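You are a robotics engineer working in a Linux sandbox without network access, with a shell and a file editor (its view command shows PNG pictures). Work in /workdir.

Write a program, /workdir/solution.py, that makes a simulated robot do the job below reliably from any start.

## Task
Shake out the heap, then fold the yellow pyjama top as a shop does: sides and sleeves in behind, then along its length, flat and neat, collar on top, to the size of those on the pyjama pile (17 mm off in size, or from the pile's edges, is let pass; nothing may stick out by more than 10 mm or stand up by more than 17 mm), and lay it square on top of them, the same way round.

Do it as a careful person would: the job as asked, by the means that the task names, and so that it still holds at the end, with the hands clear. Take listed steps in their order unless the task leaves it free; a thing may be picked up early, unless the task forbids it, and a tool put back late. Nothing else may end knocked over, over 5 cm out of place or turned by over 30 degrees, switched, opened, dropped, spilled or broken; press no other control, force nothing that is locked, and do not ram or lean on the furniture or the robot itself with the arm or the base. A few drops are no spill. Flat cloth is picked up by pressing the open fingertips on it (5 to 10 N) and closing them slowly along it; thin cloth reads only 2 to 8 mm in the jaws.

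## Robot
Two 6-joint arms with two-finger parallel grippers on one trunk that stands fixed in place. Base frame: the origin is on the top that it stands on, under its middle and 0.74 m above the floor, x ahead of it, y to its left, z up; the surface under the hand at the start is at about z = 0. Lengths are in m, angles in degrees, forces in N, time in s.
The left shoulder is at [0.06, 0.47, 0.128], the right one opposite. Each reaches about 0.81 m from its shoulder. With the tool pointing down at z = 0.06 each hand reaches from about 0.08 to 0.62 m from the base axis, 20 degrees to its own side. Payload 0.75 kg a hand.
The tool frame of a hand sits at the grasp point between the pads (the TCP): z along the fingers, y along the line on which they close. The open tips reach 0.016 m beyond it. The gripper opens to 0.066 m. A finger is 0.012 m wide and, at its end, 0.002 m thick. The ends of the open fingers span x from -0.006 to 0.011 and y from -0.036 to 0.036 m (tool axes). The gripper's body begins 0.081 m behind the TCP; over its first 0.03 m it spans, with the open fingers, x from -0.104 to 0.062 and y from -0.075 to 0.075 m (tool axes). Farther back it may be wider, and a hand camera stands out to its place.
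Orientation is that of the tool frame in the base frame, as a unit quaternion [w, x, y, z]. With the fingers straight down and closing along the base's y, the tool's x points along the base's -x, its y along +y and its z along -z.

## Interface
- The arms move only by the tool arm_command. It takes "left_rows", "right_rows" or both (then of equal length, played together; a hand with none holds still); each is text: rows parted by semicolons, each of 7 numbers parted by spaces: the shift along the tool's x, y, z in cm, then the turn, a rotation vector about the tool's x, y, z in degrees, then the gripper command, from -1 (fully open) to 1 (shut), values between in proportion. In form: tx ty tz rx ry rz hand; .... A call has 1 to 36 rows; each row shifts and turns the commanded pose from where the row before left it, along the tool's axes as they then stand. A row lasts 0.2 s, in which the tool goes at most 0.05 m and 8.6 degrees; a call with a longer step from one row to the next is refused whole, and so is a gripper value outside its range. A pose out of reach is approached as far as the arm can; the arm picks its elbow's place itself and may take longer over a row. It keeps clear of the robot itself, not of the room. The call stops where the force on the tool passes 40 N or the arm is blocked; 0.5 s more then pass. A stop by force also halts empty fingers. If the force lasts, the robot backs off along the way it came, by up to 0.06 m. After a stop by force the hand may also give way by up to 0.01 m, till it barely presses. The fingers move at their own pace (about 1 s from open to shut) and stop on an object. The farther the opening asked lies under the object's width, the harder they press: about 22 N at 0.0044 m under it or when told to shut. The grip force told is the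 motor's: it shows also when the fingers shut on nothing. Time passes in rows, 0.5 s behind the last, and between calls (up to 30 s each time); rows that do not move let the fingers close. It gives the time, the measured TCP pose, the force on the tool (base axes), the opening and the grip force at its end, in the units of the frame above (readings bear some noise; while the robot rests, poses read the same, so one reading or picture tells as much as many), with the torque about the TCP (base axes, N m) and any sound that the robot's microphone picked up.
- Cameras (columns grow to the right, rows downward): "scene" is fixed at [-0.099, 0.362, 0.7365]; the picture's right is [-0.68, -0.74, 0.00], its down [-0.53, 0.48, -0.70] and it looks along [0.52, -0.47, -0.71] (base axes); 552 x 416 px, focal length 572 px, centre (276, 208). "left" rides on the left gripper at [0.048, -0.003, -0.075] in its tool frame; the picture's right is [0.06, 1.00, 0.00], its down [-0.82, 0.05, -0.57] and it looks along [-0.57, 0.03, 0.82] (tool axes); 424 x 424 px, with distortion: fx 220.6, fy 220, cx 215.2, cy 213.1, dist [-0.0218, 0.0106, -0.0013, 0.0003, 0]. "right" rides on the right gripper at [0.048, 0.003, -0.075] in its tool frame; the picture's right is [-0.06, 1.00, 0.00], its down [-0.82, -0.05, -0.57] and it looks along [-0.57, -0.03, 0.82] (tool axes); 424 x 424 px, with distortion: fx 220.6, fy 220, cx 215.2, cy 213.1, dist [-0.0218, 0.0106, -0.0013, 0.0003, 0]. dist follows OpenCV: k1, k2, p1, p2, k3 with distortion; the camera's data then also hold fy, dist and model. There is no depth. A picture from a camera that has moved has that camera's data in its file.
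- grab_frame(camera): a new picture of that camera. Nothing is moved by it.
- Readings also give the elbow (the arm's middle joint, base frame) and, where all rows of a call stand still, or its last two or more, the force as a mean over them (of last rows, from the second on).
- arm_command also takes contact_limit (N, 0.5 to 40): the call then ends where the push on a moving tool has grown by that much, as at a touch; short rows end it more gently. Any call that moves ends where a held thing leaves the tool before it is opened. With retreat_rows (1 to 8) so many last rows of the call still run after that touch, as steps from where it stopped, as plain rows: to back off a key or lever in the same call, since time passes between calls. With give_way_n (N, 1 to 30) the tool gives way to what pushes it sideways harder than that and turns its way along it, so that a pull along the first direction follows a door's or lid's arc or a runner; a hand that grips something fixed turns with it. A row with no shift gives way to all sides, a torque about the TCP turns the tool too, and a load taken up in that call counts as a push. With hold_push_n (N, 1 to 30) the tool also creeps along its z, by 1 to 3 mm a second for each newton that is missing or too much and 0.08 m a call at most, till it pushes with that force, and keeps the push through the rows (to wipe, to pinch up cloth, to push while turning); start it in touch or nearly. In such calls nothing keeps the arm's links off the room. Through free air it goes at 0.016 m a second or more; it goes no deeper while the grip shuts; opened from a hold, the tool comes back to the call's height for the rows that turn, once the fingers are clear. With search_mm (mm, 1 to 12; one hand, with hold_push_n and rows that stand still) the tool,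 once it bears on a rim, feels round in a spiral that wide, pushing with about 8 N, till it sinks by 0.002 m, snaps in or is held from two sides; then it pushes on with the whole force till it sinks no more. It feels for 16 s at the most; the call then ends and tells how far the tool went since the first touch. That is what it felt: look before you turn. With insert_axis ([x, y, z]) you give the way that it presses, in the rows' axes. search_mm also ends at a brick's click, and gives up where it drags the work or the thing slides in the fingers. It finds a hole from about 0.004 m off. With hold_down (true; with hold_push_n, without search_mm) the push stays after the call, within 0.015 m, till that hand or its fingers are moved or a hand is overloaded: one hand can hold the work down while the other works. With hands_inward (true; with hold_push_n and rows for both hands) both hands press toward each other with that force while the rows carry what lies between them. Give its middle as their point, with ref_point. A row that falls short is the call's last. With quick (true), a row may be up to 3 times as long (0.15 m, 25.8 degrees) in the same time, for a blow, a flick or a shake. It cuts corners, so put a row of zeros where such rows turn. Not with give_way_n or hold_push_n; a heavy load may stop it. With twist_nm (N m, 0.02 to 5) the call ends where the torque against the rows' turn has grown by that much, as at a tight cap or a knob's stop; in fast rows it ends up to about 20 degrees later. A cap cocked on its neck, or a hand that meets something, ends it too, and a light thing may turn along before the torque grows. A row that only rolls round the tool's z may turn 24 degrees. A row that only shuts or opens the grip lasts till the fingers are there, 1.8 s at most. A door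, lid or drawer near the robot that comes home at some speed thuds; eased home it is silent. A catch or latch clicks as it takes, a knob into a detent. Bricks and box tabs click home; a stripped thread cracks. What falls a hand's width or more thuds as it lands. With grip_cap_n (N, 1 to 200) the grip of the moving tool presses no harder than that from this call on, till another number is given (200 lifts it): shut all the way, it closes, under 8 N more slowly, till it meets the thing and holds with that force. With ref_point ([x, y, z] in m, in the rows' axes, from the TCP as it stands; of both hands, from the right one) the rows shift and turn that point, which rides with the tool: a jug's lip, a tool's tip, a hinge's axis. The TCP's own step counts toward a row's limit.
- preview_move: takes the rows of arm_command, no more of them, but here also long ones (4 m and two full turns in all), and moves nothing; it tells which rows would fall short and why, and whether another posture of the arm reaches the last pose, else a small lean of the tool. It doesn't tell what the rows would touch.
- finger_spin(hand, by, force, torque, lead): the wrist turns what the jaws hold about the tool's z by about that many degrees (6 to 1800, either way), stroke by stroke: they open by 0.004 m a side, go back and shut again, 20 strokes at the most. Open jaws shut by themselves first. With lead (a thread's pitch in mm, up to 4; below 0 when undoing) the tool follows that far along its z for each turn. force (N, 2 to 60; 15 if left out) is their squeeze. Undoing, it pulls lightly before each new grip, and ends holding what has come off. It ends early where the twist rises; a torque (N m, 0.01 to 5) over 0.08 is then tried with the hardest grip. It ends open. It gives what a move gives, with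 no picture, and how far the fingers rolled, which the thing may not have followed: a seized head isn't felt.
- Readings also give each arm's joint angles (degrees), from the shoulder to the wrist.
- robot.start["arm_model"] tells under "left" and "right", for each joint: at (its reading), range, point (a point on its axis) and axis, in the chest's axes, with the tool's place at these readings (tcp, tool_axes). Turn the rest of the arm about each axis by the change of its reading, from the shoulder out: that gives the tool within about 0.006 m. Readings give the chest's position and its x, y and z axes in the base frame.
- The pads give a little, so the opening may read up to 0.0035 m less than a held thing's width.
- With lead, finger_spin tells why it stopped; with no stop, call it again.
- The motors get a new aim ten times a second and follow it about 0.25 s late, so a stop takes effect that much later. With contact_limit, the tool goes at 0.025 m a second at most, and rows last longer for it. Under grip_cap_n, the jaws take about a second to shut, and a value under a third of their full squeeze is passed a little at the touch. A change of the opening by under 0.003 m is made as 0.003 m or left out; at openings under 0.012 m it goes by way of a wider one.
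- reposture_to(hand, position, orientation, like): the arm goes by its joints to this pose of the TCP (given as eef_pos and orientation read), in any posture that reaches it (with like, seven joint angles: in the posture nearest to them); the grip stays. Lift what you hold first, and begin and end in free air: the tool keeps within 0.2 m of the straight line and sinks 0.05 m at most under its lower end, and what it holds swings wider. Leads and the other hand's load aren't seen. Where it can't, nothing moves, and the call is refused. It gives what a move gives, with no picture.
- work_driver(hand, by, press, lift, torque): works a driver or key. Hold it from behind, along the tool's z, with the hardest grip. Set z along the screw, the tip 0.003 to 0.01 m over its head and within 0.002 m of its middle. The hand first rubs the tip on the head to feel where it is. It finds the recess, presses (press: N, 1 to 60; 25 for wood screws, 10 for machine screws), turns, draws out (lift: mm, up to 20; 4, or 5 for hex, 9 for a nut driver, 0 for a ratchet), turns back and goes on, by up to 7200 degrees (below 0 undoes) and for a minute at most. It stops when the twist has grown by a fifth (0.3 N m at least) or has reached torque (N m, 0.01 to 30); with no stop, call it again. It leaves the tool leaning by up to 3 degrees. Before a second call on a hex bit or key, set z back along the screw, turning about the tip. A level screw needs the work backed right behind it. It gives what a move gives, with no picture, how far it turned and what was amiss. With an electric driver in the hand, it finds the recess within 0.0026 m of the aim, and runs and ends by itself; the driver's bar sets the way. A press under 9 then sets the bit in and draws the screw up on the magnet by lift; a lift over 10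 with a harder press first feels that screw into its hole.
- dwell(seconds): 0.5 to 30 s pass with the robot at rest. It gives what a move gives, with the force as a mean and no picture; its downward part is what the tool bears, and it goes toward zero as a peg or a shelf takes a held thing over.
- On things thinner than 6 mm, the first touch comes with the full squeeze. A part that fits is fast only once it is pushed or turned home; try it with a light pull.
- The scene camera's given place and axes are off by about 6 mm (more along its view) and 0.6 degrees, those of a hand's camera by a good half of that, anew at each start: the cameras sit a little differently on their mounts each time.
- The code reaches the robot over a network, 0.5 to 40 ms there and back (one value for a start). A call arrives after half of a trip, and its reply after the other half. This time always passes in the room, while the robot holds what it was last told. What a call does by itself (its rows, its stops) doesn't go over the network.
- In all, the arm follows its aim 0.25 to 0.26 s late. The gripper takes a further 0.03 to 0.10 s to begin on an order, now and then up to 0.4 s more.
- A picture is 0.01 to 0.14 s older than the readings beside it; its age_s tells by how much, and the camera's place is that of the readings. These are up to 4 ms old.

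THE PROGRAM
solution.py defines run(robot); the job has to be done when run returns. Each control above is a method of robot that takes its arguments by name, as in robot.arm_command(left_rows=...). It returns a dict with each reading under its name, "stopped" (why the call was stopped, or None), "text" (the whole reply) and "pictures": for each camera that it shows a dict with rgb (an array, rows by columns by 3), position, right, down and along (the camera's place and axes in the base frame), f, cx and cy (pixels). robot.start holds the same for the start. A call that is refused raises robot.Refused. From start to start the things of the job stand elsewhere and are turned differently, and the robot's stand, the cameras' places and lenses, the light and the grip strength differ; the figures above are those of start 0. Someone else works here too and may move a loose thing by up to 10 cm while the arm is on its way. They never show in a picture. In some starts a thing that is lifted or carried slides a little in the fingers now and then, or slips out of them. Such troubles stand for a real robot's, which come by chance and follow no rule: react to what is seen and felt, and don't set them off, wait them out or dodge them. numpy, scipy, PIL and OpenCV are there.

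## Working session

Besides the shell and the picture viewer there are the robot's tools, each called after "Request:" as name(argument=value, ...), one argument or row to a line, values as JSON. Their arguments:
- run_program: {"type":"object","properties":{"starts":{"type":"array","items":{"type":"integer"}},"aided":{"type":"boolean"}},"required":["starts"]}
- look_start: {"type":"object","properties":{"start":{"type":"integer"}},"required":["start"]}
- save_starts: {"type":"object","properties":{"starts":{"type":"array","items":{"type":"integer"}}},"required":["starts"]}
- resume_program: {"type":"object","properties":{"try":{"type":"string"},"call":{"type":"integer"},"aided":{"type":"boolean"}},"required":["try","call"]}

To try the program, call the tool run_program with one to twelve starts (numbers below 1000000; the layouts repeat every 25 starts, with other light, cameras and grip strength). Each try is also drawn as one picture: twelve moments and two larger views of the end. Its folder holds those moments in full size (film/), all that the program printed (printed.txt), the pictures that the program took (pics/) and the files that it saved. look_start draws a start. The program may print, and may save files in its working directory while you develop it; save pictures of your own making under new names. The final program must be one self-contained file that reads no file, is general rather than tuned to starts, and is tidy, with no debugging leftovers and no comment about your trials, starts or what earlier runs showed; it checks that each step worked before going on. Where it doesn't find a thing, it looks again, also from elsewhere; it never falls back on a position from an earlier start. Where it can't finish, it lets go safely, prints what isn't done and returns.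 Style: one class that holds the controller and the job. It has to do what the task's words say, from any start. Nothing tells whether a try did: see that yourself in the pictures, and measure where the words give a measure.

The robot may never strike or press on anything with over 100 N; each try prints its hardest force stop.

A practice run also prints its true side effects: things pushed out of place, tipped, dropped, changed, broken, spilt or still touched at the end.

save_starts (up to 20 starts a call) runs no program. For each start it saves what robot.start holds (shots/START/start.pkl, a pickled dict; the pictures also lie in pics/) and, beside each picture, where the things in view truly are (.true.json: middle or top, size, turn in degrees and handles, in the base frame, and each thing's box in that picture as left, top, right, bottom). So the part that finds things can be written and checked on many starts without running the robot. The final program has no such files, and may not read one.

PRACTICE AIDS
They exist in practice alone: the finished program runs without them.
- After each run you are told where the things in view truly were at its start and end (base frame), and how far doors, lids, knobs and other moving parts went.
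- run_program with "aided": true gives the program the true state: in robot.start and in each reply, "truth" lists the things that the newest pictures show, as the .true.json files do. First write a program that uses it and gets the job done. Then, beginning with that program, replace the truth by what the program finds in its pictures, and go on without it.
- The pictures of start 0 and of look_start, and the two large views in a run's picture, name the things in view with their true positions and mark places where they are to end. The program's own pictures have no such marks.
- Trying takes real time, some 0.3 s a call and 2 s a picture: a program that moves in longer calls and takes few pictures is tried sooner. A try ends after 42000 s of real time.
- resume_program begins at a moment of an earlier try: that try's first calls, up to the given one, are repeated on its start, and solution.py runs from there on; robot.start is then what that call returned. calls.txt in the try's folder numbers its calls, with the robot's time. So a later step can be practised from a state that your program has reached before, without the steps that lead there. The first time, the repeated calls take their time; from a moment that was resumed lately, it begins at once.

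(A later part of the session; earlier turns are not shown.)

```bash
cd /workdir/dev; cat core_see.py; cat core_cam.py
```

```text
def cells_to_table(cells):
    """Table coordinates of OpenCV points (column, row) of the plan view."""
    return PLAN_CORNER + CELL * np.asarray(cells, float).reshape(-1, 2)[:, ::-1]


def project(picture, points):
    """Pixels of points and their distance ahead of the camera."""
    local = (np.asarray(points, np.float32) - picture["place"].astype(np.float32)) @ picture["view"].astype(np.float32)
    depth = np.maximum(local[..., 2], 1e-3)
    x, y = np.clip(local[..., 0] / depth, -1.6, 1.6), np.clip(local[..., 1] / depth, -1.6, 1.6)
    K, (k1, k2, p1, p2, k3) = lens(picture)
    r2 = x * x + y * y
    radial = 1 + r2 * (k1 + r2 * (k2 + r2 * k3))
    u = K[0, 0] * (x * radial + 2 * p1 * x * y + p2 * (r2 + 2 * x * x)) + K[0, 2]
    v = K[1, 1] * (y * radial + p1 * (r2 + 2 * y * y) + 2 * p2 * x * y) + K[1, 2]
    return np.stack([u, v], -1).astype(np.float32), depth


def plan_points(height, step=1):
    rows, columns = np.mgrid[:PLAN_SHAPE[0]:step, :PLAN_SHAPE[1]:step]
    return np.stack([PLAN_CORNER[0] + CELL * rows, PLAN_CORNER[1] + CELL * columns, np.full(rows.shape, height)], -1)


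def colour_layers(picture):
    """Per pixel, from 0 to 1: yellow cloth, the pile's top, white print, and not hidden by the robot.

    Colours are judged against the wood of the table in the same picture.
    """
    def chroma(blur):
        smooth = cv2.GaussianBlur(picture["rgb"].astype(np.float32), (0, 0), blur)
        log = np.log(smooth + 3)
        return np.stack([log[..., 0] - log[..., 1], log[..., 1] - log[..., 2], smooth.max(2)], -1)

    fine, coarse, fingers = chroma(0.7), chroma(1.6), finger_mask(picture)
    on_table = cv2.remap(coarse * (1 - fingers)[..., None], project(picture, plan_points(0.0, 3))[0], None, cv2.INTER_NEAREST)
    warm = on_table[(on_table[..., 0] > 0.08) & (on_table[..., 1] > 0.2) & (on_table[..., 2] > 35)]
    if len(warm) < 50:
        return np.zeros(fingers.shape + (4,), np.float32)
    tint = warm[:, 1] - warm[:, 0]
    wood = np.median(warm[tint < np.percentile(tint, 15) + 0.16], 0)
    red, yellow = fine[..., 0] - wood[0], fine[..., 1] - wood[1]
    neutral = (np.abs(coarse[..., 0] - wood[0] + 0.25) < 0.22) & (np.abs(coarse[..., 1] - wood[1] + 0.42) < 0.25)
    robot = (neutral & (coarse[..., 2] < 0.55 * wood[2])) | (coarse[..., 2] < 0.2 * wood[2])
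    hidden = cv2.dilate(cv2.morphologyEx(robot.astype(np.uint8), cv2.MORPH_OPEN, square(5)) | fingers,
                        square(7))
    cloth = np.clip((yellow - red - 0.05) / 0.26, 0, 1) * (red > -0.3) * (yellow > 0)
    pile = np.clip((-red - 0.2) / 0.35, 0, 1) * np.clip((yellow + 0.8) / 0.2, 0, 1)
    white = (yellow < -0.25) & (red > -0.42) & (fine[..., 2] > 0.85 * wood[2])
    return np.stack([cloth, pile, white, 1 - hidden], -1).astype(np.float32)


def plan_views(pictures, height):
    """Each picture's colour layers laid on a level plane, and how much each cell of it counts."""
    points, layers, weights = plan_points(height), [], []
    for picture in pictures:
        pixels, depth = project(picture, points)
        flat = cv2.remap(picture["layers"], pixels, None, cv2.INTER_LINEAR)
        steep = (picture["place"][2] - height) / np.linalg.norm(points - picture["place"], axis=2)
        layers.append(flat[..., :3])
        weights.append((flat[..., 3] > 0.99) * np.clip(steep - 0.35, 0, 1) ** 2 / depth ** 2)
    return np.array(layers), np.array(weights, np.float32)


def plan(pictures, height):
    """The blended plan view: layers for cloth, pile and print, and where anything was seen."""
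    layers, weights = plan_views(pictures, height)
    total = weights.sum(0)
    return (layers * weights[..., None]).sum(0) / (total[..., None] + 1e-9), total > 0


def square(size):
    return np.ones((size, size), np.uint8)


def area(mask):
    return float(mask.sum()) * CELL ** 2


def centre_of(patch):
    return vec(*cells_to_table(cv2.findNonZero(patch)).mean(0), 0.0)


def largest_patch(mask):
    """The largest connected part of a mask, with its holes filled."""
    mask = cv2.morphologyEx(mask.astype(np.uint8), cv2.MORPH_OPEN, square(3))
    contours = cv2.findContours(mask, cv2.RETR_EXTERNAL, cv2.CHAIN_APPROX_NONE)[0]
    patch = np.zeros(mask.shape, np.uint8)
    if contours:
        cv2.drawContours(patch, [max(contours, key=cv2.contourArea)], -1, 1, cv2.FILLED)
    return patch


def outline(patch):
    """Points on the table round a patch."""
    contours = cv2.findContours(patch, cv2.RETR_EXTERNAL, cv2.CHAIN_APPROX_NONE)[0]
    if not contours:
        raise RuntimeError("the cloth is not to be seen")
    return cells_to_table(max(contours, key=len))


def cloth_in(pictures, height):
    """The yellow top in plan: its patch, the white print on it, and whether all of its edge is in view."""
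    layers, seen = plan(pictures, height)
    yellow = largest_patch(layers[..., 0] > 0.5)
    hull = cv2.fillConvexPoly(np.zeros_like(yellow), cv2.convexHull(cv2.findNonZero(yellow)), 1) if yellow.any() else yellow
    white = cv2.morphologyEx((layers[..., 2] > 0.5).astype(np.uint8), cv2.MORPH_OPEN, square(3)) & hull
    patch = largest_patch(cv2.morphologyEx(yellow | white, cv2.MORPH_CLOSE, square(3)))
    return {"patch": patch, "white": white, "height": height,
            "whole": area(patch) > 0.01 and area(cv2.dilate(patch, square(5)) & (1 - patch) & ~seen) < 0.0002}


def bared(cloth, pictures):
    """How much of the place where the cloth was seen shows none in newer pictures."""
    layers, seen = plan(pictures, cloth["height"])
    inside = cv2.erode(cloth["patch"], square(13)) & (1 - cv2.dilate(cloth["white"], square(21)))
    return area(cv2.morphologyEx(inside & seen & (np.maximum(layers[..., 0], layers[..., 2]) < 0.2), cv2.MORPH_OPEN, square(9)))


def footprint(pictures, height=0.006):
    """The part of the table that a heap covers from all sides."""
    layers, weights = plan_views(pictures, height)
    bare = ((np.maximum(layers[..., 0], layers[..., 2]) < 0.3) * weights).sum(0)
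    return largest_patch(bare < 0.12 * weights.sum(0))


def distance_field(patch):
    """A function that tells how far points lie outside a patch (below zero: inside)."""
    field = cv2.distanceTransform(1 - patch, cv2.DIST_L2, 5) - cv2.distanceTransform(patch, cv2.DIST_L2, 5)
    field = CELL * (field - 0.5 * np.sign(field))
    return lambda points: map_coordinates(field, ((np.asarray(points)[:, :2] - PLAN_CORNER) / CELL).T, order=1, mode="nearest")


def tip_of(patch, point, radius=0.035):
    """The direction in which the cloth spreads from a point of its outline."""
    near = cells_to_table(cv2.findNonZero(patch)) - point
    return unit(vec(*near[np.linalg.norm(near, axis=1) < radius].mean(0), 0.0))


def far_ends(patch):
    """The two points of a patch that lie farthest apart."""
    hull = cv2.convexHull(outline(patch).astype(np.float32)).reshape(-1, 2).astype(float)
    return max(itertools.combinations(hull, 2), key=lambda two: np.linalg.norm(two[0] - two[1]))


def spot(end, length, aside, height=0.0):
    """A point given by its distance from a square end, along the cloth and to the left of that."""
    return end["middle"] + length * along(end["heading"]) + aside * along(end["heading"] + 90) + height * UP


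def seen_from(end, points):
    """Distances of table points from a square end, along the cloth and to the left of that."""
    return (np.asarray(points)[..., :2] - end["middle"][:2]) @ np.stack([along(end["heading"]), along(end["heading"] + 90)], 1)[:2]


def square_end(patch, width, depth, near=None):
    """The end of a patch that is most like the end of a strip of this width, with straight sides `depth` long.

    Gives its middle, the heading into the cloth, its width, the share of its edges that lie as they should,
    the length of the patch and its outline as seen from there.
    """
    distance = distance_field(patch)
    across, down = np.linspace(-0.45, 0.45, 31), np.linspace(0.012, depth, 20)

    def misses(x):
        end = {"middle": vec(x[0], x[1], 0), "heading": 1000 * x[2]}
        return distance(np.vstack([spot(end, 0.0, x[3] * across[:, None])] + [spot(end, down[:, None], side * x[3] / 2) for side in (-1, 1)]))

    edge = outline(patch)
    centre = centre_of(patch)[:2]
    corners = cv2.approxPolyDP(cv2.convexHull(edge.astype(np.float32)), 0.004, True).reshape(-1, 2)
    guesses = []
    for a, b in itertools.permutations(corners.astype(float), 2):
        heading = heading_of(b - a) + 90
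        if 0.6 * width < np.linalg.norm(b - a) < 1.25 * width and along(heading)[:2] @ (centre - a) > 0:
            if near is None or abs(wrapped(heading - near)) < 35:
                guesses.append(vec(*(a + b) / 2, heading / 1000, np.linalg.norm(b - a)))
    fits = []
    for x in sorted(guesses, key=lambda x: np.minimum(np.abs(misses(x)), 0.03).sum())[:6]:
        for scale in (0.01, 0.003):
            x = least_squares(misses, x, loss="cauchy", f_scale=scale, x_scale=0.01, diff_step=1e-3, max_nfev=25).x
        fit = np.mean(1 / (1 + (misses(x) / 0.007) ** 4))
        fits.append((fit - 2 * abs(x[3] - width), {"middle": vec(x[0], x[1], 0), "heading": wrapped(1000 * x[2]), "width": x[3], "fit": fit}))
    if not fits:
        return None
    end = max(fits, key=lambda item: item[0])[1]
    local = seen_from(end, edge)
    return dict(end, length=local[np.abs(local[:, 1]) < 0.085, 0].max() + CELL / 2, local=local)


def breadth(local, side, length):
    """How far an outline, as seen from a square end, reaches to one side at a distance from that end."""
    apart = np.abs(local[:, 0] - length)
    return (side * local[apart < apart.min() + 0.004, 1]).max()


def cuff_of(local, side):
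    """The place, along and aside, at which to take the cuff of an outline."""
    length = local[side * local[:, 1] > (side * local[:, 1]).max() - 0.004, 0].mean() - 0.012
    return length, breadth(local, side, length)


def pile_in(pictures):
    """The pile's top: its middle, the heading of its collar, its size and its outline; None if it does not show."""
    layers = plan(pictures, PILE_TOP - 0.002)[0]
    patch = largest_patch(layers[..., 1] > 0.5)
    moon = patch & (layers[..., 2] > 0.5)
    end = square_end(patch, 0.18, 0.17, heading_of(centre_of(patch) - centre_of(moon))) if moon.any() else None
    return end and dict(end, middle=spot(end, end["length"] / 2, 0), length=end["length"] + RIM, width=end["width"] + RIM,
                        outline=outline(patch))


def overhangs(pile, patch):
    """How far a patch reaches beyond the pile's edges: at the collar, at the fold, on the left and on the right."""
    local = seen_from(pile, outline(patch))
    return vec(*(np.max(sign * local[:, axis]) - size / 2
                 for axis, size in enumerate((pile["length"], pile["width"])) for sign in (1, -1)))


def camera_axes(picture):
    u, _, v = np.linalg.svd(np.stack([picture["right"], picture["down"], picture["along"]], 1))
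    return u @ v


def lens(picture):
    K = np.array([[picture["f"], 0, picture["cx"]], [0, picture.get("fy", picture["f"]), picture["cy"]], [0, 0, 1]], float)
    return K, np.asarray(picture.get("dist", np.zeros(5)), float)


def sight_rays(picture, pixels):
    """Unit directions, in the camera's axes, of pixels."""
    flat = cv2.undistortPoints(np.asarray(pixels, float).reshape(-1, 1, 2), *lens(picture)).reshape(-1, 2)
    rays = np.c_[flat, np.ones(len(flat))]
    return rays / np.linalg.norm(rays, axis=1, keepdims=True)


def finger_mask(picture):
    """The pixels that the open fingers hide in a hand camera's picture."""
    mask = np.zeros(picture["rgb"].shape[:2], np.uint8)
    if "dist" in picture:
        cv2.fillPoly(mask, [np.array([(160, 150), (0, 188), (0, 424), (80, 424), (165, 195)]),
                            np.array([(278, 150), (424, 188), (424, 424), (345, 424), (275, 195)])], 1)
    return mask


def features(picture):
    """Sight rays and descriptors of the picture's distinct spots, the black robot left out."""
    rgb = picture["rgb"]
    value = cv2.GaussianBlur(rgb.max(2), (0, 0), 2)
    hidden = cv2.dilate((value < 0.42 * np.median(value)).astype(np.uint8), np.ones((7, 7), np.uint8)) | finger_mask(picture)
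    spots, described = cv2.SIFT_create(700, contrastThreshold=0.012).detectAndCompute(
        cv2.cvtColor(rgb, cv2.COLOR_RGB2GRAY), 255 * (1 - hidden))
    if len(spots) < 2:
        return np.zeros((0, 3)), np.zeros((0, 128), np.float32)
    return sight_rays(picture, [s.pt for s in spots]), np.sqrt(described / (described.sum(1, keepdims=True) + 1e-9))


def corrected_camera(picture, errors):
    """Place and axes of a camera, given the errors of its mount and of its arm's joint readings."""
    position, axes = np.asarray(picture["position"], float), picture["axes"]
    mount_turn = cv2.Rodrigues(errors[6:9])[0]
    if picture["camera"] == "scene":
        return position + errors[9:], mount_turn @ axes
    p, R = forward_kinematics(picture["camera"], picture["joints"])[:2]
    q, S = forward_kinematics(picture["camera"], picture["joints"] + np.degrees(errors[:6]))[:2]
    return q + S @ (R.T @ (position - p) + errors[9:]), S @ mount_turn @ R.T @ axes


def calibrate(pictures):
    """Errors of joints and mounts that make the sight rays to matching spots meet; and the rays that do, per camera."""
    found = [features(picture) for picture in pictures]
    matcher, pairs = cv2.BFMatcher(), []
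    for i, (rays_i, described_i) in enumerate(found):
        for j, (rays_j, described_j) in enumerate(found[:i]):
            if min(len(rays_i), len(rays_j)) < 2 or np.linalg.norm(pictures[i]["position"] - pictures[j]["position"]) < 0.02:
                continue
            good = [m for m, second in matcher.knnMatch(described_i, described_j, k=2) if m.distance < 0.78 * second.distance]
            if len(good) >= 6:
                pairs += [(i, j, *rays_i[m.queryIdx], *rays_j[m.trainIdx]) for m in good]
    if not pairs:
        raise RuntimeError("the cameras show nothing to take their bearings from")
    pairs = np.array(pairs)
    first, second = pairs[:, 0].astype(int), pairs[:, 1].astype(int)
    cameras = HANDS + ("scene",)
    owner = np.array([cameras.index(picture["camera"]) for picture in pictures])
    arm_spread = [0.02, 0.01, 0.01] + [0.06] * 3 + [0.005] * 3 + [0.003] * 3
    spread = np.array(arm_spread * 2 + [1e-6] * 6 + [0.008] * 3 + [0.006] * 3)

    def misses(x):
        placed = [corrected_camera(picture, x.reshape(3, 12)[k]) for picture, k in zip(pictures, owner)]
        positions, axes = np.array([c[0] for c in placed]), np.array([c[1] for c in placed])
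        a = np.einsum("nij,nj->ni", axes[first], pairs[:, 2:5])
        b = np.einsum("nij,nj->ni", axes[second], pairs[:, 5:8])
        base = positions[first] - positions[second]
        normal_a, normal_b = np.cross(base, a), np.cross(base, b)
        return (a * normal_b).sum(1) / np.sqrt((normal_a ** 2).sum(1) + (normal_b ** 2).sum(1) + 1e-12)

    x = np.zeros(len(spread))
    for scale in [0.06] * 3 + [0.03] * 3 + [0.012] * 3 + [0.006] * 3 + [0.003] * 5:
        miss = misses(x)
        weight = 0.3 / scale ** 2 / (1 + (miss / scale) ** 2) ** 2
        slopes = np.stack([(misses(x + 1e-6 * step) - miss) / 1e-6 for step in np.eye(len(x))], 1)
        x -= np.linalg.solve(slopes.T @ (slopes * weight[:, None]) + np.diag(spread ** -2.0),
                             slopes.T @ (weight * miss) + x / spread ** 2)
    meet = np.abs(misses(x)) < 0.004
    support = {camera: int(np.sum(meet & ((owner[first] == k) | (owner[second] == k)))) for k, camera in enumerate(cameras)}
    return dict(zip(cameras, x.reshape(3, 12))), support
```

```bash
cd /workdir; cat dev/pv.py dev/lays.py dev/tri.py dev/mv.py dev/gv.py dev/hm.py; python3 dev/lays.py 025 | cut -c1-260
```

```text
"""pv.py runs tags [starts] [cols]: mosaic + height map in the pile's (or pack's) true frame"""
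exec(open("/workdir/dev/hm.py").read().rsplit("if __name__",1)[0])
def framed(d,c,h):
    R=turn(UP,-h); out=[]
    for p in d['pics']:
        q=dict(p); q['place']=R@(p['place']-vec(*c[:2],0)); q['view']=R@p['view']; out.append(q)
    return out
a=sys.argv; ims=[]; box=(-0.15,0.15,-0.15,0.15)
for run in a[1].split(','):
  for f in files(run,a[2].split(','),None if len(a)<4 or a[3]=='all' else a[3].split(',')):
    d=load_keep(f); t=d['truth']; onpile=f[-8:-4]!='pack'
    if onpile: c,h=d['piles'][True] if d['piles'] else (d['pile']['middle'],d['pile']['heading']-90); h+=90; z0=0.042
    else: e=square_end(cloth_in(d['pics'],0.014)['patch'],0.19,0.17,180); c=spot(e,0.1145,0); h=e['heading']; z0=0
    pics=framed(d,c,h)
    H,S=heights(pics,box,np.arange(-0.004,0.056,0.001 if not os.environ.get('NOH') else 0.1)+z0); H=H-z0
    im=cv2.applyColorMap(np.clip(H/0.05*255,0,255).astype('u1'),cv2.COLORMAP_TURBO)[::-1,::-1,::-1].copy(); im[S[::-1,::-1]<0.06]//=3
    m=cv2.resize(mosaic(pics,z0+0.02,2,box,power=5),im.shape[1::-1])
    for k in (m,im):
        cv2.rectangle(k,(150-95,150-115),(150+95,150+115),(255,255,255),1)
    if t:
        L=lambda P:(np.array(P)[...,:2]-c[:2])@np.stack([along(h),along(h+90)],1)[:2]
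        for P,col in [(p,(255,0,0)) for p in t['corners']]+[(t['neck'],(0,255,0))]+[(p,(0,0,255)) for p in t['own_corners'][:2]]:
            u,v=L(P); cv2.circle(m,(int(150-1000*v),int(150-1000*u)),3,col,1)
    cv2.putText(m,run+' '+f.split('/')[-2].split('start')[1]+' '+f[-9:-4]+(' z%.3f'%(t['top_z']-z0) if t else ''),(4,14),0,0.5,(255,255,255),1)
    ims+=[m,im] if not os.environ.get('NOH') else [m]
vw.sheet(ims,int(a[4]) if len(a)>4 else 6,'/workdir/pics/v.png')
"""numbers of every lay on the pile"""
exec(open('/workdir/dev/mv.py').read().split("if __name__")[0])
import re
def hull(pics,c,h,zs):
    occ=np.zeros(PLAN_SHAPE,bool)
    for z in zs:
        layers,weights=plan_views(pics,z); ok=weights>0
        bare=((np.maximum(layers[...,0],layers[...,2])<0.5)&ok).sum(0)
        occ|=(bare==0)&(ok.sum(0)>=2)
    return largest_patch(occ)
for dd in sorted(glob.glob(f'/workdir/runs/{sys.argv[1]}_start*'),key=lambda d:int(d.split('start')[1])):
    L=open(dd+'/log.txt').read().split('\n')
    for i,l in enumerate(L):
        m=re.search(r'KEEP (\d+) laid',l)
        if not m: continue
        d=load_keep(glob.glob(dd+'/k%03d_*'%int(m[1]))[0]); est=d['pile']
        c,h=d['piles'][True] if d['piles'] else (est['middle'],est['heading']-90); pile=dict(middle=vec(*c[:2],0),heading=h+90,length=.229,width=.189)
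        pk=eval([x for x in L[:i] if 'SEE_PACK' in x][-1].split('SEE_PACK ')[1].replace('array','np.array'))
        ks=[k for k in range(i) if 'g_lay_o' in L[k]][-1]
        tips=lambda line:[np.array(t.split(),float) for t in re.findall(r' [lr] \[([^\]]*)\]',line)]
        end=[seen_from(pile,t) for t in tips(L[ks-1])]; zs=[t[2] for t in tips(L[ks-1])]
        kp=[k for k in range(i) if 'PINCH lay_on' in L[k]][-2:]
        held=[seen_from(pk,tips(L[k-1])[0]) for k in kp]
        mm=lambda a:' '.join('%4d'%round(1000*x) for x in np.ravel(a))
        H=overhangs(pile,hull(d['pics'],c,h,(0.04,0.048,0.056,0.064,0.072)))
        t=d['truth']; C=seen_from(pile,np.array(t['corners'])) if t else np.zeros((4,2))
        print(dd.split('start')[1],'L',mm(pk['length']),'hem',mm(pk['hem']),'held',mm(held),'end',mm(end),'z',mm(zs),'| est',mm(seen_from(pile,est['middle'])),'| hull',mm(H),'| plan',mm(overhangs(pile,cloth_in(d['pics'],0.056)['patch'])),'| fold',mm(np.sort(C[:,0])[:2]))
"""strip, pack, laid side by side"""
exec(open("/workdir/dev/hm.py").read().rsplit("if __name__",1)[0])
def framed(d,c,h):
    R=turn(UP,-h); out=[]
    for p in d['pics']:
        q=dict(p); q['place']=R@(p['place']-vec(*c[:2],0)); q['view']=R@p['view']; out.append(q)
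    return out
run=sys.argv[1]; ims=[]
for s in sys.argv[2].split(','):
    fs=files(run,['strip','pack','laid'],[s]); tags=[os.path.basename(f)[5:-4] for f in fs]
    for k,t in enumerate(tags):
        if t!='laid' or (tags[:k].count('laid') and not os.environ.get('ALL')): continue
        st=load_keep(fs[max(i for i in range(k) if tags[i]=='strip')]); pk=load_keep(fs[k-1]); ld=load_keep(fs[k])
        e=square_end(cloth_in(st['pics'],0.009)['patch'],0.19,0.3,180)
        a=mosaic(framed(st,spot(e,0.22,0),e['heading']),0.012,2,(-0.25,0.25,-0.125,0.125),power=5)
        cv2.rectangle(a,(125-95,0),(125+95,499),(255,255,255),1)
        e=square_end(cloth_in(pk['pics'],0.014)['patch'],0.19,0.17,180)
        b=mosaic(framed(pk,spot(e,0.12,0),e['heading']),0.018,2,(-0.125,0.125,-0.125,0.125),power=5)
        c,h=ld['piles'][True] if ld['piles'] else (ld['pile']['middle'],ld['pile']['heading']-90)
        c=mosaic(framed(ld,c,h+90),0.056,2,(-0.125,0.125,-0.125,0.125),power=5)
        for m in (b,c): cv2.rectangle(m,(125-95,125-115),(125+95,125+115),(255,255,255),1)
        im=np.hstack([a[:500,:250],np.vstack([b[:250,:250],c[:250,:250]])]); cv2.putText(im,s,(4,14),0,0.5,(255,255,255),1); ims.append(im)
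vw.sheet(ims,3,'/workdir/pics/v.png')
"""mv.py run tags [starts] [cols] [up]: mosaics of surveys"""
exec(open('/workdir/dev/tl.py').read())
def load_keep(f):
    d=vw.load(f)
    for p in d['pics']: place(p,d['errors'])
    return d
def mos(f,box=(0.04,0.64,-0.28,0.36),up=1.4,h=0.004,mark=True):
    h={"laid":0.06,"final":0.06,"pile":0.04,"pack":0.02,"strip":0.012}.get(os.path.basename(f)[5:-4],h)
    d=load_keep(f); im=mosaic([p for p in d['pics'] if p['camera']!='scene'],h,up,box,power=5); t=d['truth']
    im=vw.grid(im,*box,CELL/up,0.1)
    if t and mark:
        for p,c in zip(t['own_corners']+[t['neck']],[(255,0,0),(255,0,255),(0,0,255),(0,255,255),(0,255,0)]): cv2.circle(im,px(p,box,up),3,c,1)
    cv2.putText(im,f.split('/')[-2].split('start')[1]+' '+os.path.basename(f)[:-4]+(' z%.3f'%t['top_z'] if t else ''),(40,14),0,0.5,(255,255,255),1)
    return im
def files(run,tags,starts=None):
    ds=sorted(glob.glob(f'/workdir/runs/{run}_start*'),key=lambda d:int(d.split('start')[1]))
    return [f for d in ds if not starts or d.split('start')[1] in starts for f in sorted(glob.glob(d+'/k*.pkl')) if os.path.basename(f)[5:-4] in tags]
if __name__=='__main__':
    a=sys.argv; starts=a[3].split(',') if len(a)>3 and a[3]!='all' else None
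    box=eval(a[6]) if len(a)>6 else (0.04,0.64,-0.28,0.36)
    vw.sheet([mos(f,box,up=float(a[5]) if len(a)>5 else 1.4) for f in files(a[1],a[2].split(','),starts)],int(a[4]) if len(a)>4 else 4,'/workdir/pics/v.png')
"""gv.py run tags starts cams cols scale: raw pictures"""
exec(open('/workdir/dev/mv.py').read().split("if __name__")[0])
a=sys.argv; ims=[]
for f in files(a[1],a[2].split(','),None if a[3]=='all' else a[3].split(',')):
    for p in vw.load(f)['pics']:
        if p['camera'][0] in a[4]:
            im=p['rgb']; im=np.clip(im*min(1.8,200/np.percentile(im,97)),0,255).astype('u1')
            if p['down'][2]>0.3 or (p['camera']!='scene' and p['down'][2]>-0.3): im=im[::-1,::-1]
            im=cv2.resize(im,None,fx=float(a[6]),fy=float(a[6]),interpolation=cv2.INTER_AREA)
            cv2.putText(im,f.split('/')[-2].split('start')[1]+' '+os.path.basename(f)[1:-4]+' '+p['camera'][0],(3,14),0,0.45,(255,255,255),1); ims.append(im)
vw.sheet(ims,int(a[5]),'/workdir/pics/v.png')
"""hm.py run tags starts cols: height maps"""
exec(open('/workdir/dev/mv.py').read().split("if __name__")[0])
import time
def heights(pictures, box, zs, cell=0.001):
    xs, ys = np.arange(box[0], box[1], cell), np.arange(box[2], box[3], cell)
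    grid = np.stack([*np.meshgrid(xs, ys, indexing='ij'), np.zeros((len(xs), len(ys)))], -1)
    greys = []
    for p in pictures:
        g = np.log(p['rgb'][..., :2].astype(np.float32).mean(2) + 8)
        g = cv2.GaussianBlur(g, (0, 0), 0.7) - cv2.GaussianBlur(g, (0, 0), 1.6)
        greys.append(np.dstack([g, p['layers'][..., 3]]))
    scores = []
    for z in zs:
        tot = 0; n = 0; sq = 0
        for p, g in zip(pictures, greys):
            w = cv2.remap(g, project(p, grid + z * UP)[0], None, cv2.INTER_LINEAR)
            ok = (w[..., 1] > 0.99).astype(np.float32); a = w[..., 0] * ok
            a = a / np.sqrt(cv2.GaussianBlur(a * a, (0, 0), 3) + 2e-6)
            tot = tot + a; sq = sq + a * a; n = n + ok
        scores.append(cv2.GaussianBlur((tot * tot - sq) / np.maximum(n * (n - 1), 1), (0, 0), 6))
    scores = np.array(scores)
    return np.array(zs)[scores.argmax(0)], scores.max(0)
if __name__ == '__main__':
    a = sys.argv; ims = []; box = eval(a[5]) if len(a) > 5 else (0.09, 0.39, -0.11, 0.19)
    for f in files(a[1], a[2].split(','), None if a[3] == 'all' else a[3].split(',')):
        d = load_keep(f); t0 = time.time()
        H, S = heights(d['pics'], box, np.arange(-0.004, 0.06, 0.001))
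        im = cv2.applyColorMap(np.clip(H / 0.05 * 255, 0, 255).astype('u1'), cv2.COLORMAP_TURBO)[::-1, ::-1, ::-1].copy()
        im[S[::-1, ::-1] < 0.06] //= 3
        m = mosaic(d['pics'], 0.015, 2, box, power=5)
        cv2.putText(im, f.split('/')[-2].split('start')[1] + ' z%.3f' % d['truth']['top_z'], (4, 14), 0, 0.5, (255, 255, 255), 1)
        for k in range(6): cv2.rectangle(im, (10 + 20 * k, 285), (30 + 20 * k, 295), tuple(int(c) for c in cv2.applyColorMap(np.uint8([[min(255, 51 * k)]]), cv2.COLORMAP_TURBO)[0, 0, ::-1]), -1)
        ims += [cv2.resize(m, im.shape[1::-1]), im]
        print(f[-30:], round(time.time() - t0, 1), H[S > 0.2].max().round(3), np.median(S).round(2))
    vw.sheet(ims, int(a[4]), '/workdir/pics/v.png')
25 L  231 hem  200 held  177  -64  172   52 end   71   74   72  -59 z   56   59 | est    3    1 | hull    0   -9   20   10 | plan   -7   -8   20   10 | fold -115  -96
25 L  233 hem  193 held  171  -58  166   54 end   66   68   63  -60 z   55   57 | est    4   -1 | hull    0  -18   20   30 | plan   -1  -18   20   14 | fold -104  -97
27 L  229 hem  188 held  161  -58  160   49 end   54   71   64  -53 z   56   60 | est    5    1 | hull   -3  -15   20   11 | plan   -8  -14   20   13 | fold -104  -91
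27 L  230 hem  184 held  157  -58  155   50 end   52   68   53  -51 z   58   55 | est    4    2 | hull   -6  -24   23   20 | plan  -10  -23   18   10 | fold  -94  -94
28 L  229 hem  190 held  162  -68  164   65 end   57   76   59  -72 z   60   55 | est   -3   -1 | hull   -8  -15   18   10 | plan  -11  -13   19    7 | fold  -99  -95
29 L  243 hem  174 held  148  -66  146   61 end   23   80   28  -62 z   54   55 | est   -8    4 | hull  -42   15   19    5 | plan  -43   13   13    6 | fold -125 -108
30 L  235 hem  187 held  158  -57  158   58 end   49   67   55  -63 z   56   61 | est    2    1 | hull   -2  -19   21    8 | plan   -6  -17   21    8 | fold -100  -96
30 L  241 hem  176 held  148  -55  149   58 end   33   66   39  -64 z   56   57 | est    1    1 | hull  -21  -21   21    9 | plan  -28  -17   22   11 | fold  -99  -94
32 L  236 hem  180 held  165  -72  156   62 end   49   82   43  -68 z   55   57 | est   -4    0 | hull   12   63 -307  330 | plan  -17  -14   18    1 | fold  -98  -97
32 L  239 hem  179 held  159  -62  153   65 end   42   73   40  -73 z   56   57 | est   -4    0 | hull   -8  -10    7   17 | plan   -8   -9    2   18 | fold  -99  -85
33 L  227 hem  192 held  164  -68  164   54 end   52   77   56  -57 z   59   54 | est   -7    1 | hull   -3  -12   23    7 | plan   -7  -11   24    7 | fold  -96  -91
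36 L  239 hem  170 held  141  -64  143   66 end   29   71   32  -69 z   63   59 | est    1    0 | hull   -5  -26   19   57 | plan   14  -22   19   37 | fold  -85  -75
39 L  225 hem  199 held  183  -50  174   62 end   73   52   69  -77 z   57   58 | est   -5   -4 | hull   -8  -10   22    0 | plan  -13   -8   22    1 | fold -101  -80
40 L  235 hem  197 held  170  -70  172   57 end   53   85   60  -53 z   60   59 | est   -2    7 | hull   -1  -19   28   42 | plan   -6  -14   29   21 | fold  -90  -88
48 L  242 hem  179 held  156  -67  153   60 end   37   76   36  -66 z   53   55 | est   -7   -1 | hull  -18   10   -2   17 | plan  -23   12    0   17 | fold -122 -101
```

```bash
cd /workdir; NOH=1 python3 dev/pv.py 025 laid all 5
```

```text
(no output)
```

View /workdir/pics/v.png

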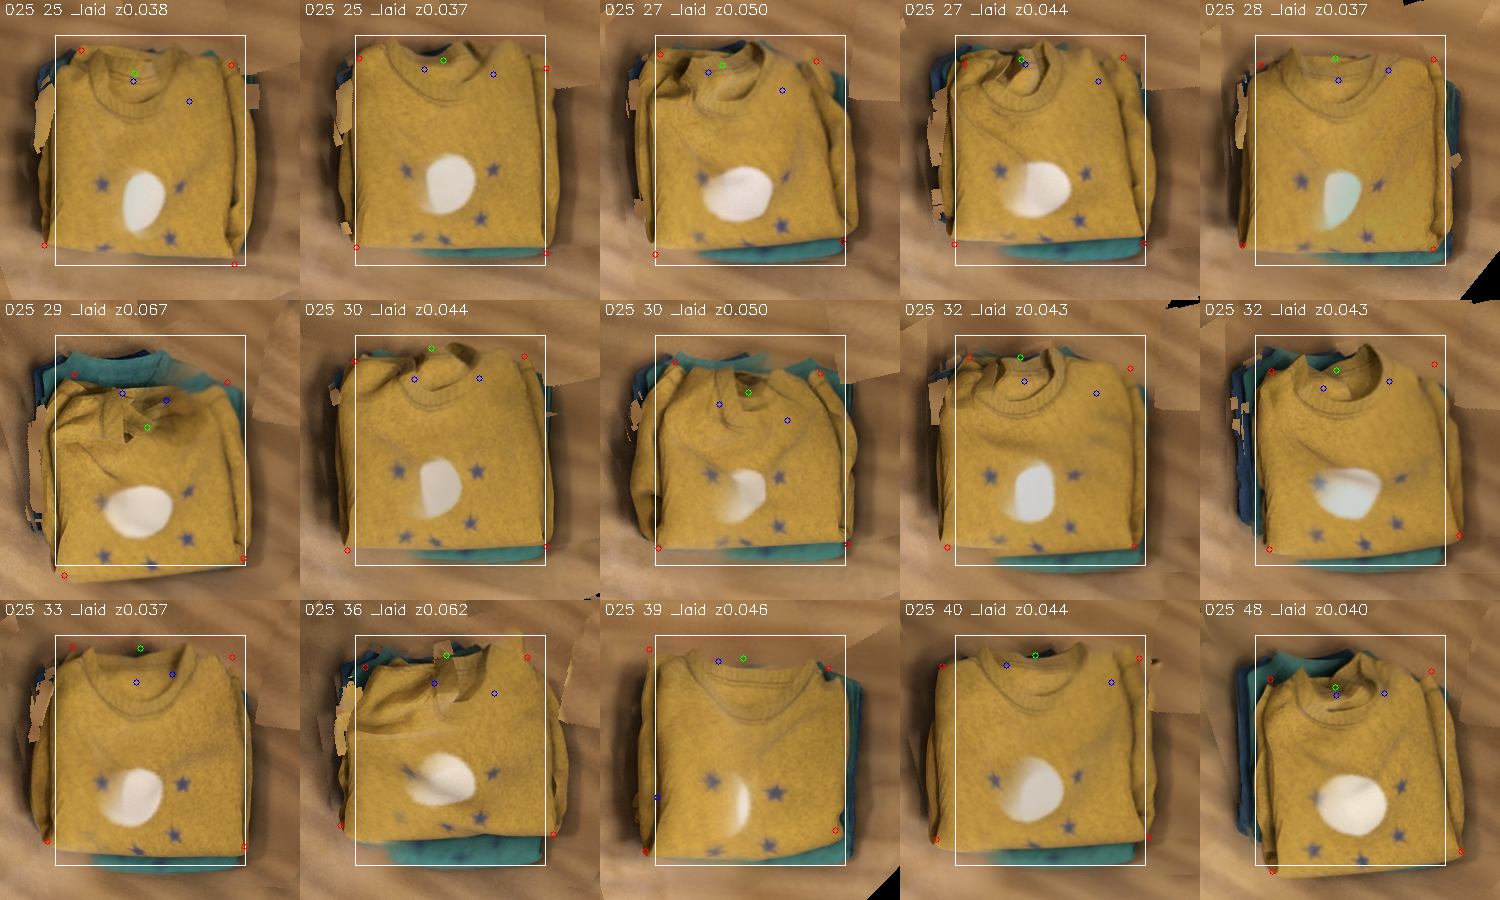

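```bash
cd /workdir; python3 dev/gv.py 025 g_lay_o 28,33,39,40 s 3 0.9; grep -h "KEEP.*laid" runs/025_start{25,28,33}/log.txt | cut -c1-900 | head -3; grep -h "KEEP.*pack" runs/025_start28/log.txt | cut -c1-900 | head -1
```

```text
[419.8 2778 #335] KEEP 20 laid {'centre': [0.335, -0.16, 0.055], 'corners': [[0.244, -0.073, 0.06], [0.255, -0.263, 0.064], [0.451, -0.229, 0.054], [0.443, -0.079, 0.056]], 'top_z': 0.08, 'own_corners': [[0.42, -0.135, 0.069], [0.409, -0.193, 0.054], [0.315, -0.127, 0.06], [0.332, -0.196, 0.046]], 'lies_open': 0.27, 'neck': [0.428, -0.135, 0.073]} PILES {True: ([0.355, -0.162, 0.031], -81.0), False: ([0.367, -0.152, 0.01], -81.0)}
[982.0 7022 #757] KEEP 64 laid {'centre': [0.344, -0.176, 0.054], 'corners': [[0.238, -0.111, 0.06], [0.281, -0.296, 0.061], [0.46, -0.248, 0.052], [0.421, -0.065, 0.05]], 'top_z': 0.079, 'own_corners': [[0.427, -0.131, 0.054], [0.44, -0.199, 0.051], [0.331, -0.133, 0.052], [0.353, -0.21, 0.047]], 'lies_open': 0.28, 'neck': [0.441, -0.146, 0.048]} PILES {True: ([0.356, -0.176, 0.031], -75.0), False: ([0.368, -0.169, 0.01], -74.0)}
[440.0 3244 #339] KEEP 20 laid {'centre': [0.189, -0.177, 0.055], 'corners': [[0.083, -0.099, 0.048], [0.122, -0.286, 0.06], [0.307, -0.243, 0.056], [0.262, -0.076, 0.045]], 'top_z': 0.079, 'own_corners': [[0.265, -0.155, 0.054], [0.286, -0.202, 0.051], [0.182, -0.138, 0.054], [0.201, -0.212, 0.046]], 'lies_open': 0.27, 'neck': [0.286, -0.147, 0.048]} PILES {True: ([0.2, -0.182, 0.031], -77.0), False: ([0.21, -0.176, 0.01], -77.0)}
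[358.7 2319 #272] KEEP 13 pack {'centre': [0.253, 0.048, 0.013], 'corners': [[0.147, 0.133, 0.009], [0.152, -0.044, 0.01], [0.345, -0.043, 0.019], [0.34, 0.142, 0.01]], 'top_z': 0.041, 'own_corners': [[0.161, 0.063, 0.005], [0.166, -0.001, 0.011], [0.233, 0.09, 0.007], [0.233, 0.0, 0.019]], 'lies_open': 0.28, 'neck': [0.138, 0.054, 0.002]} PILES {True: ([0.266, -0.358, 0.031], -59.0), False: ([0.271, -0.353, 0.01], -61.0)}
```

View /workdir/pics/v.png

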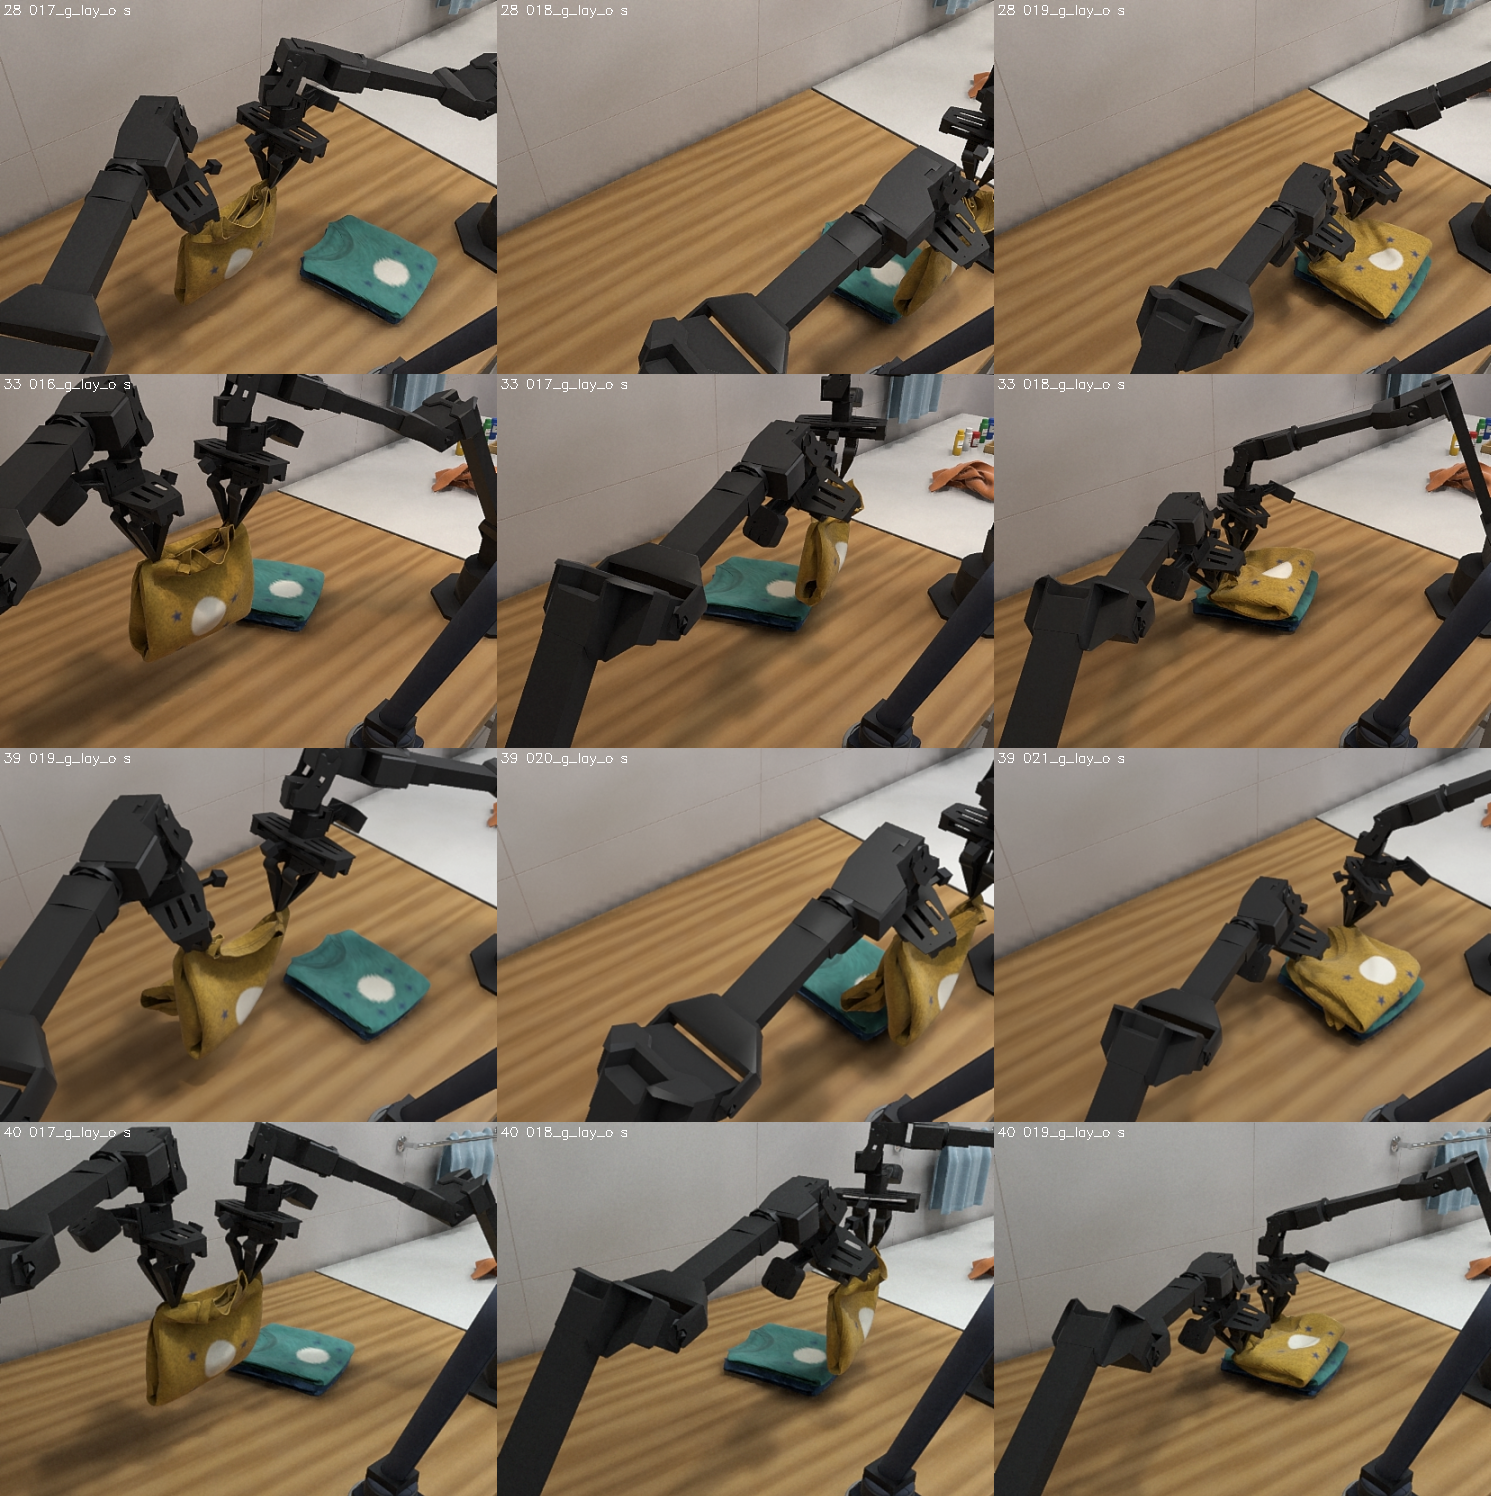

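```bash
cd /workdir; python3 dev/tri.py 025 25,28,33,40,39,48
```

```text
(no output)
```

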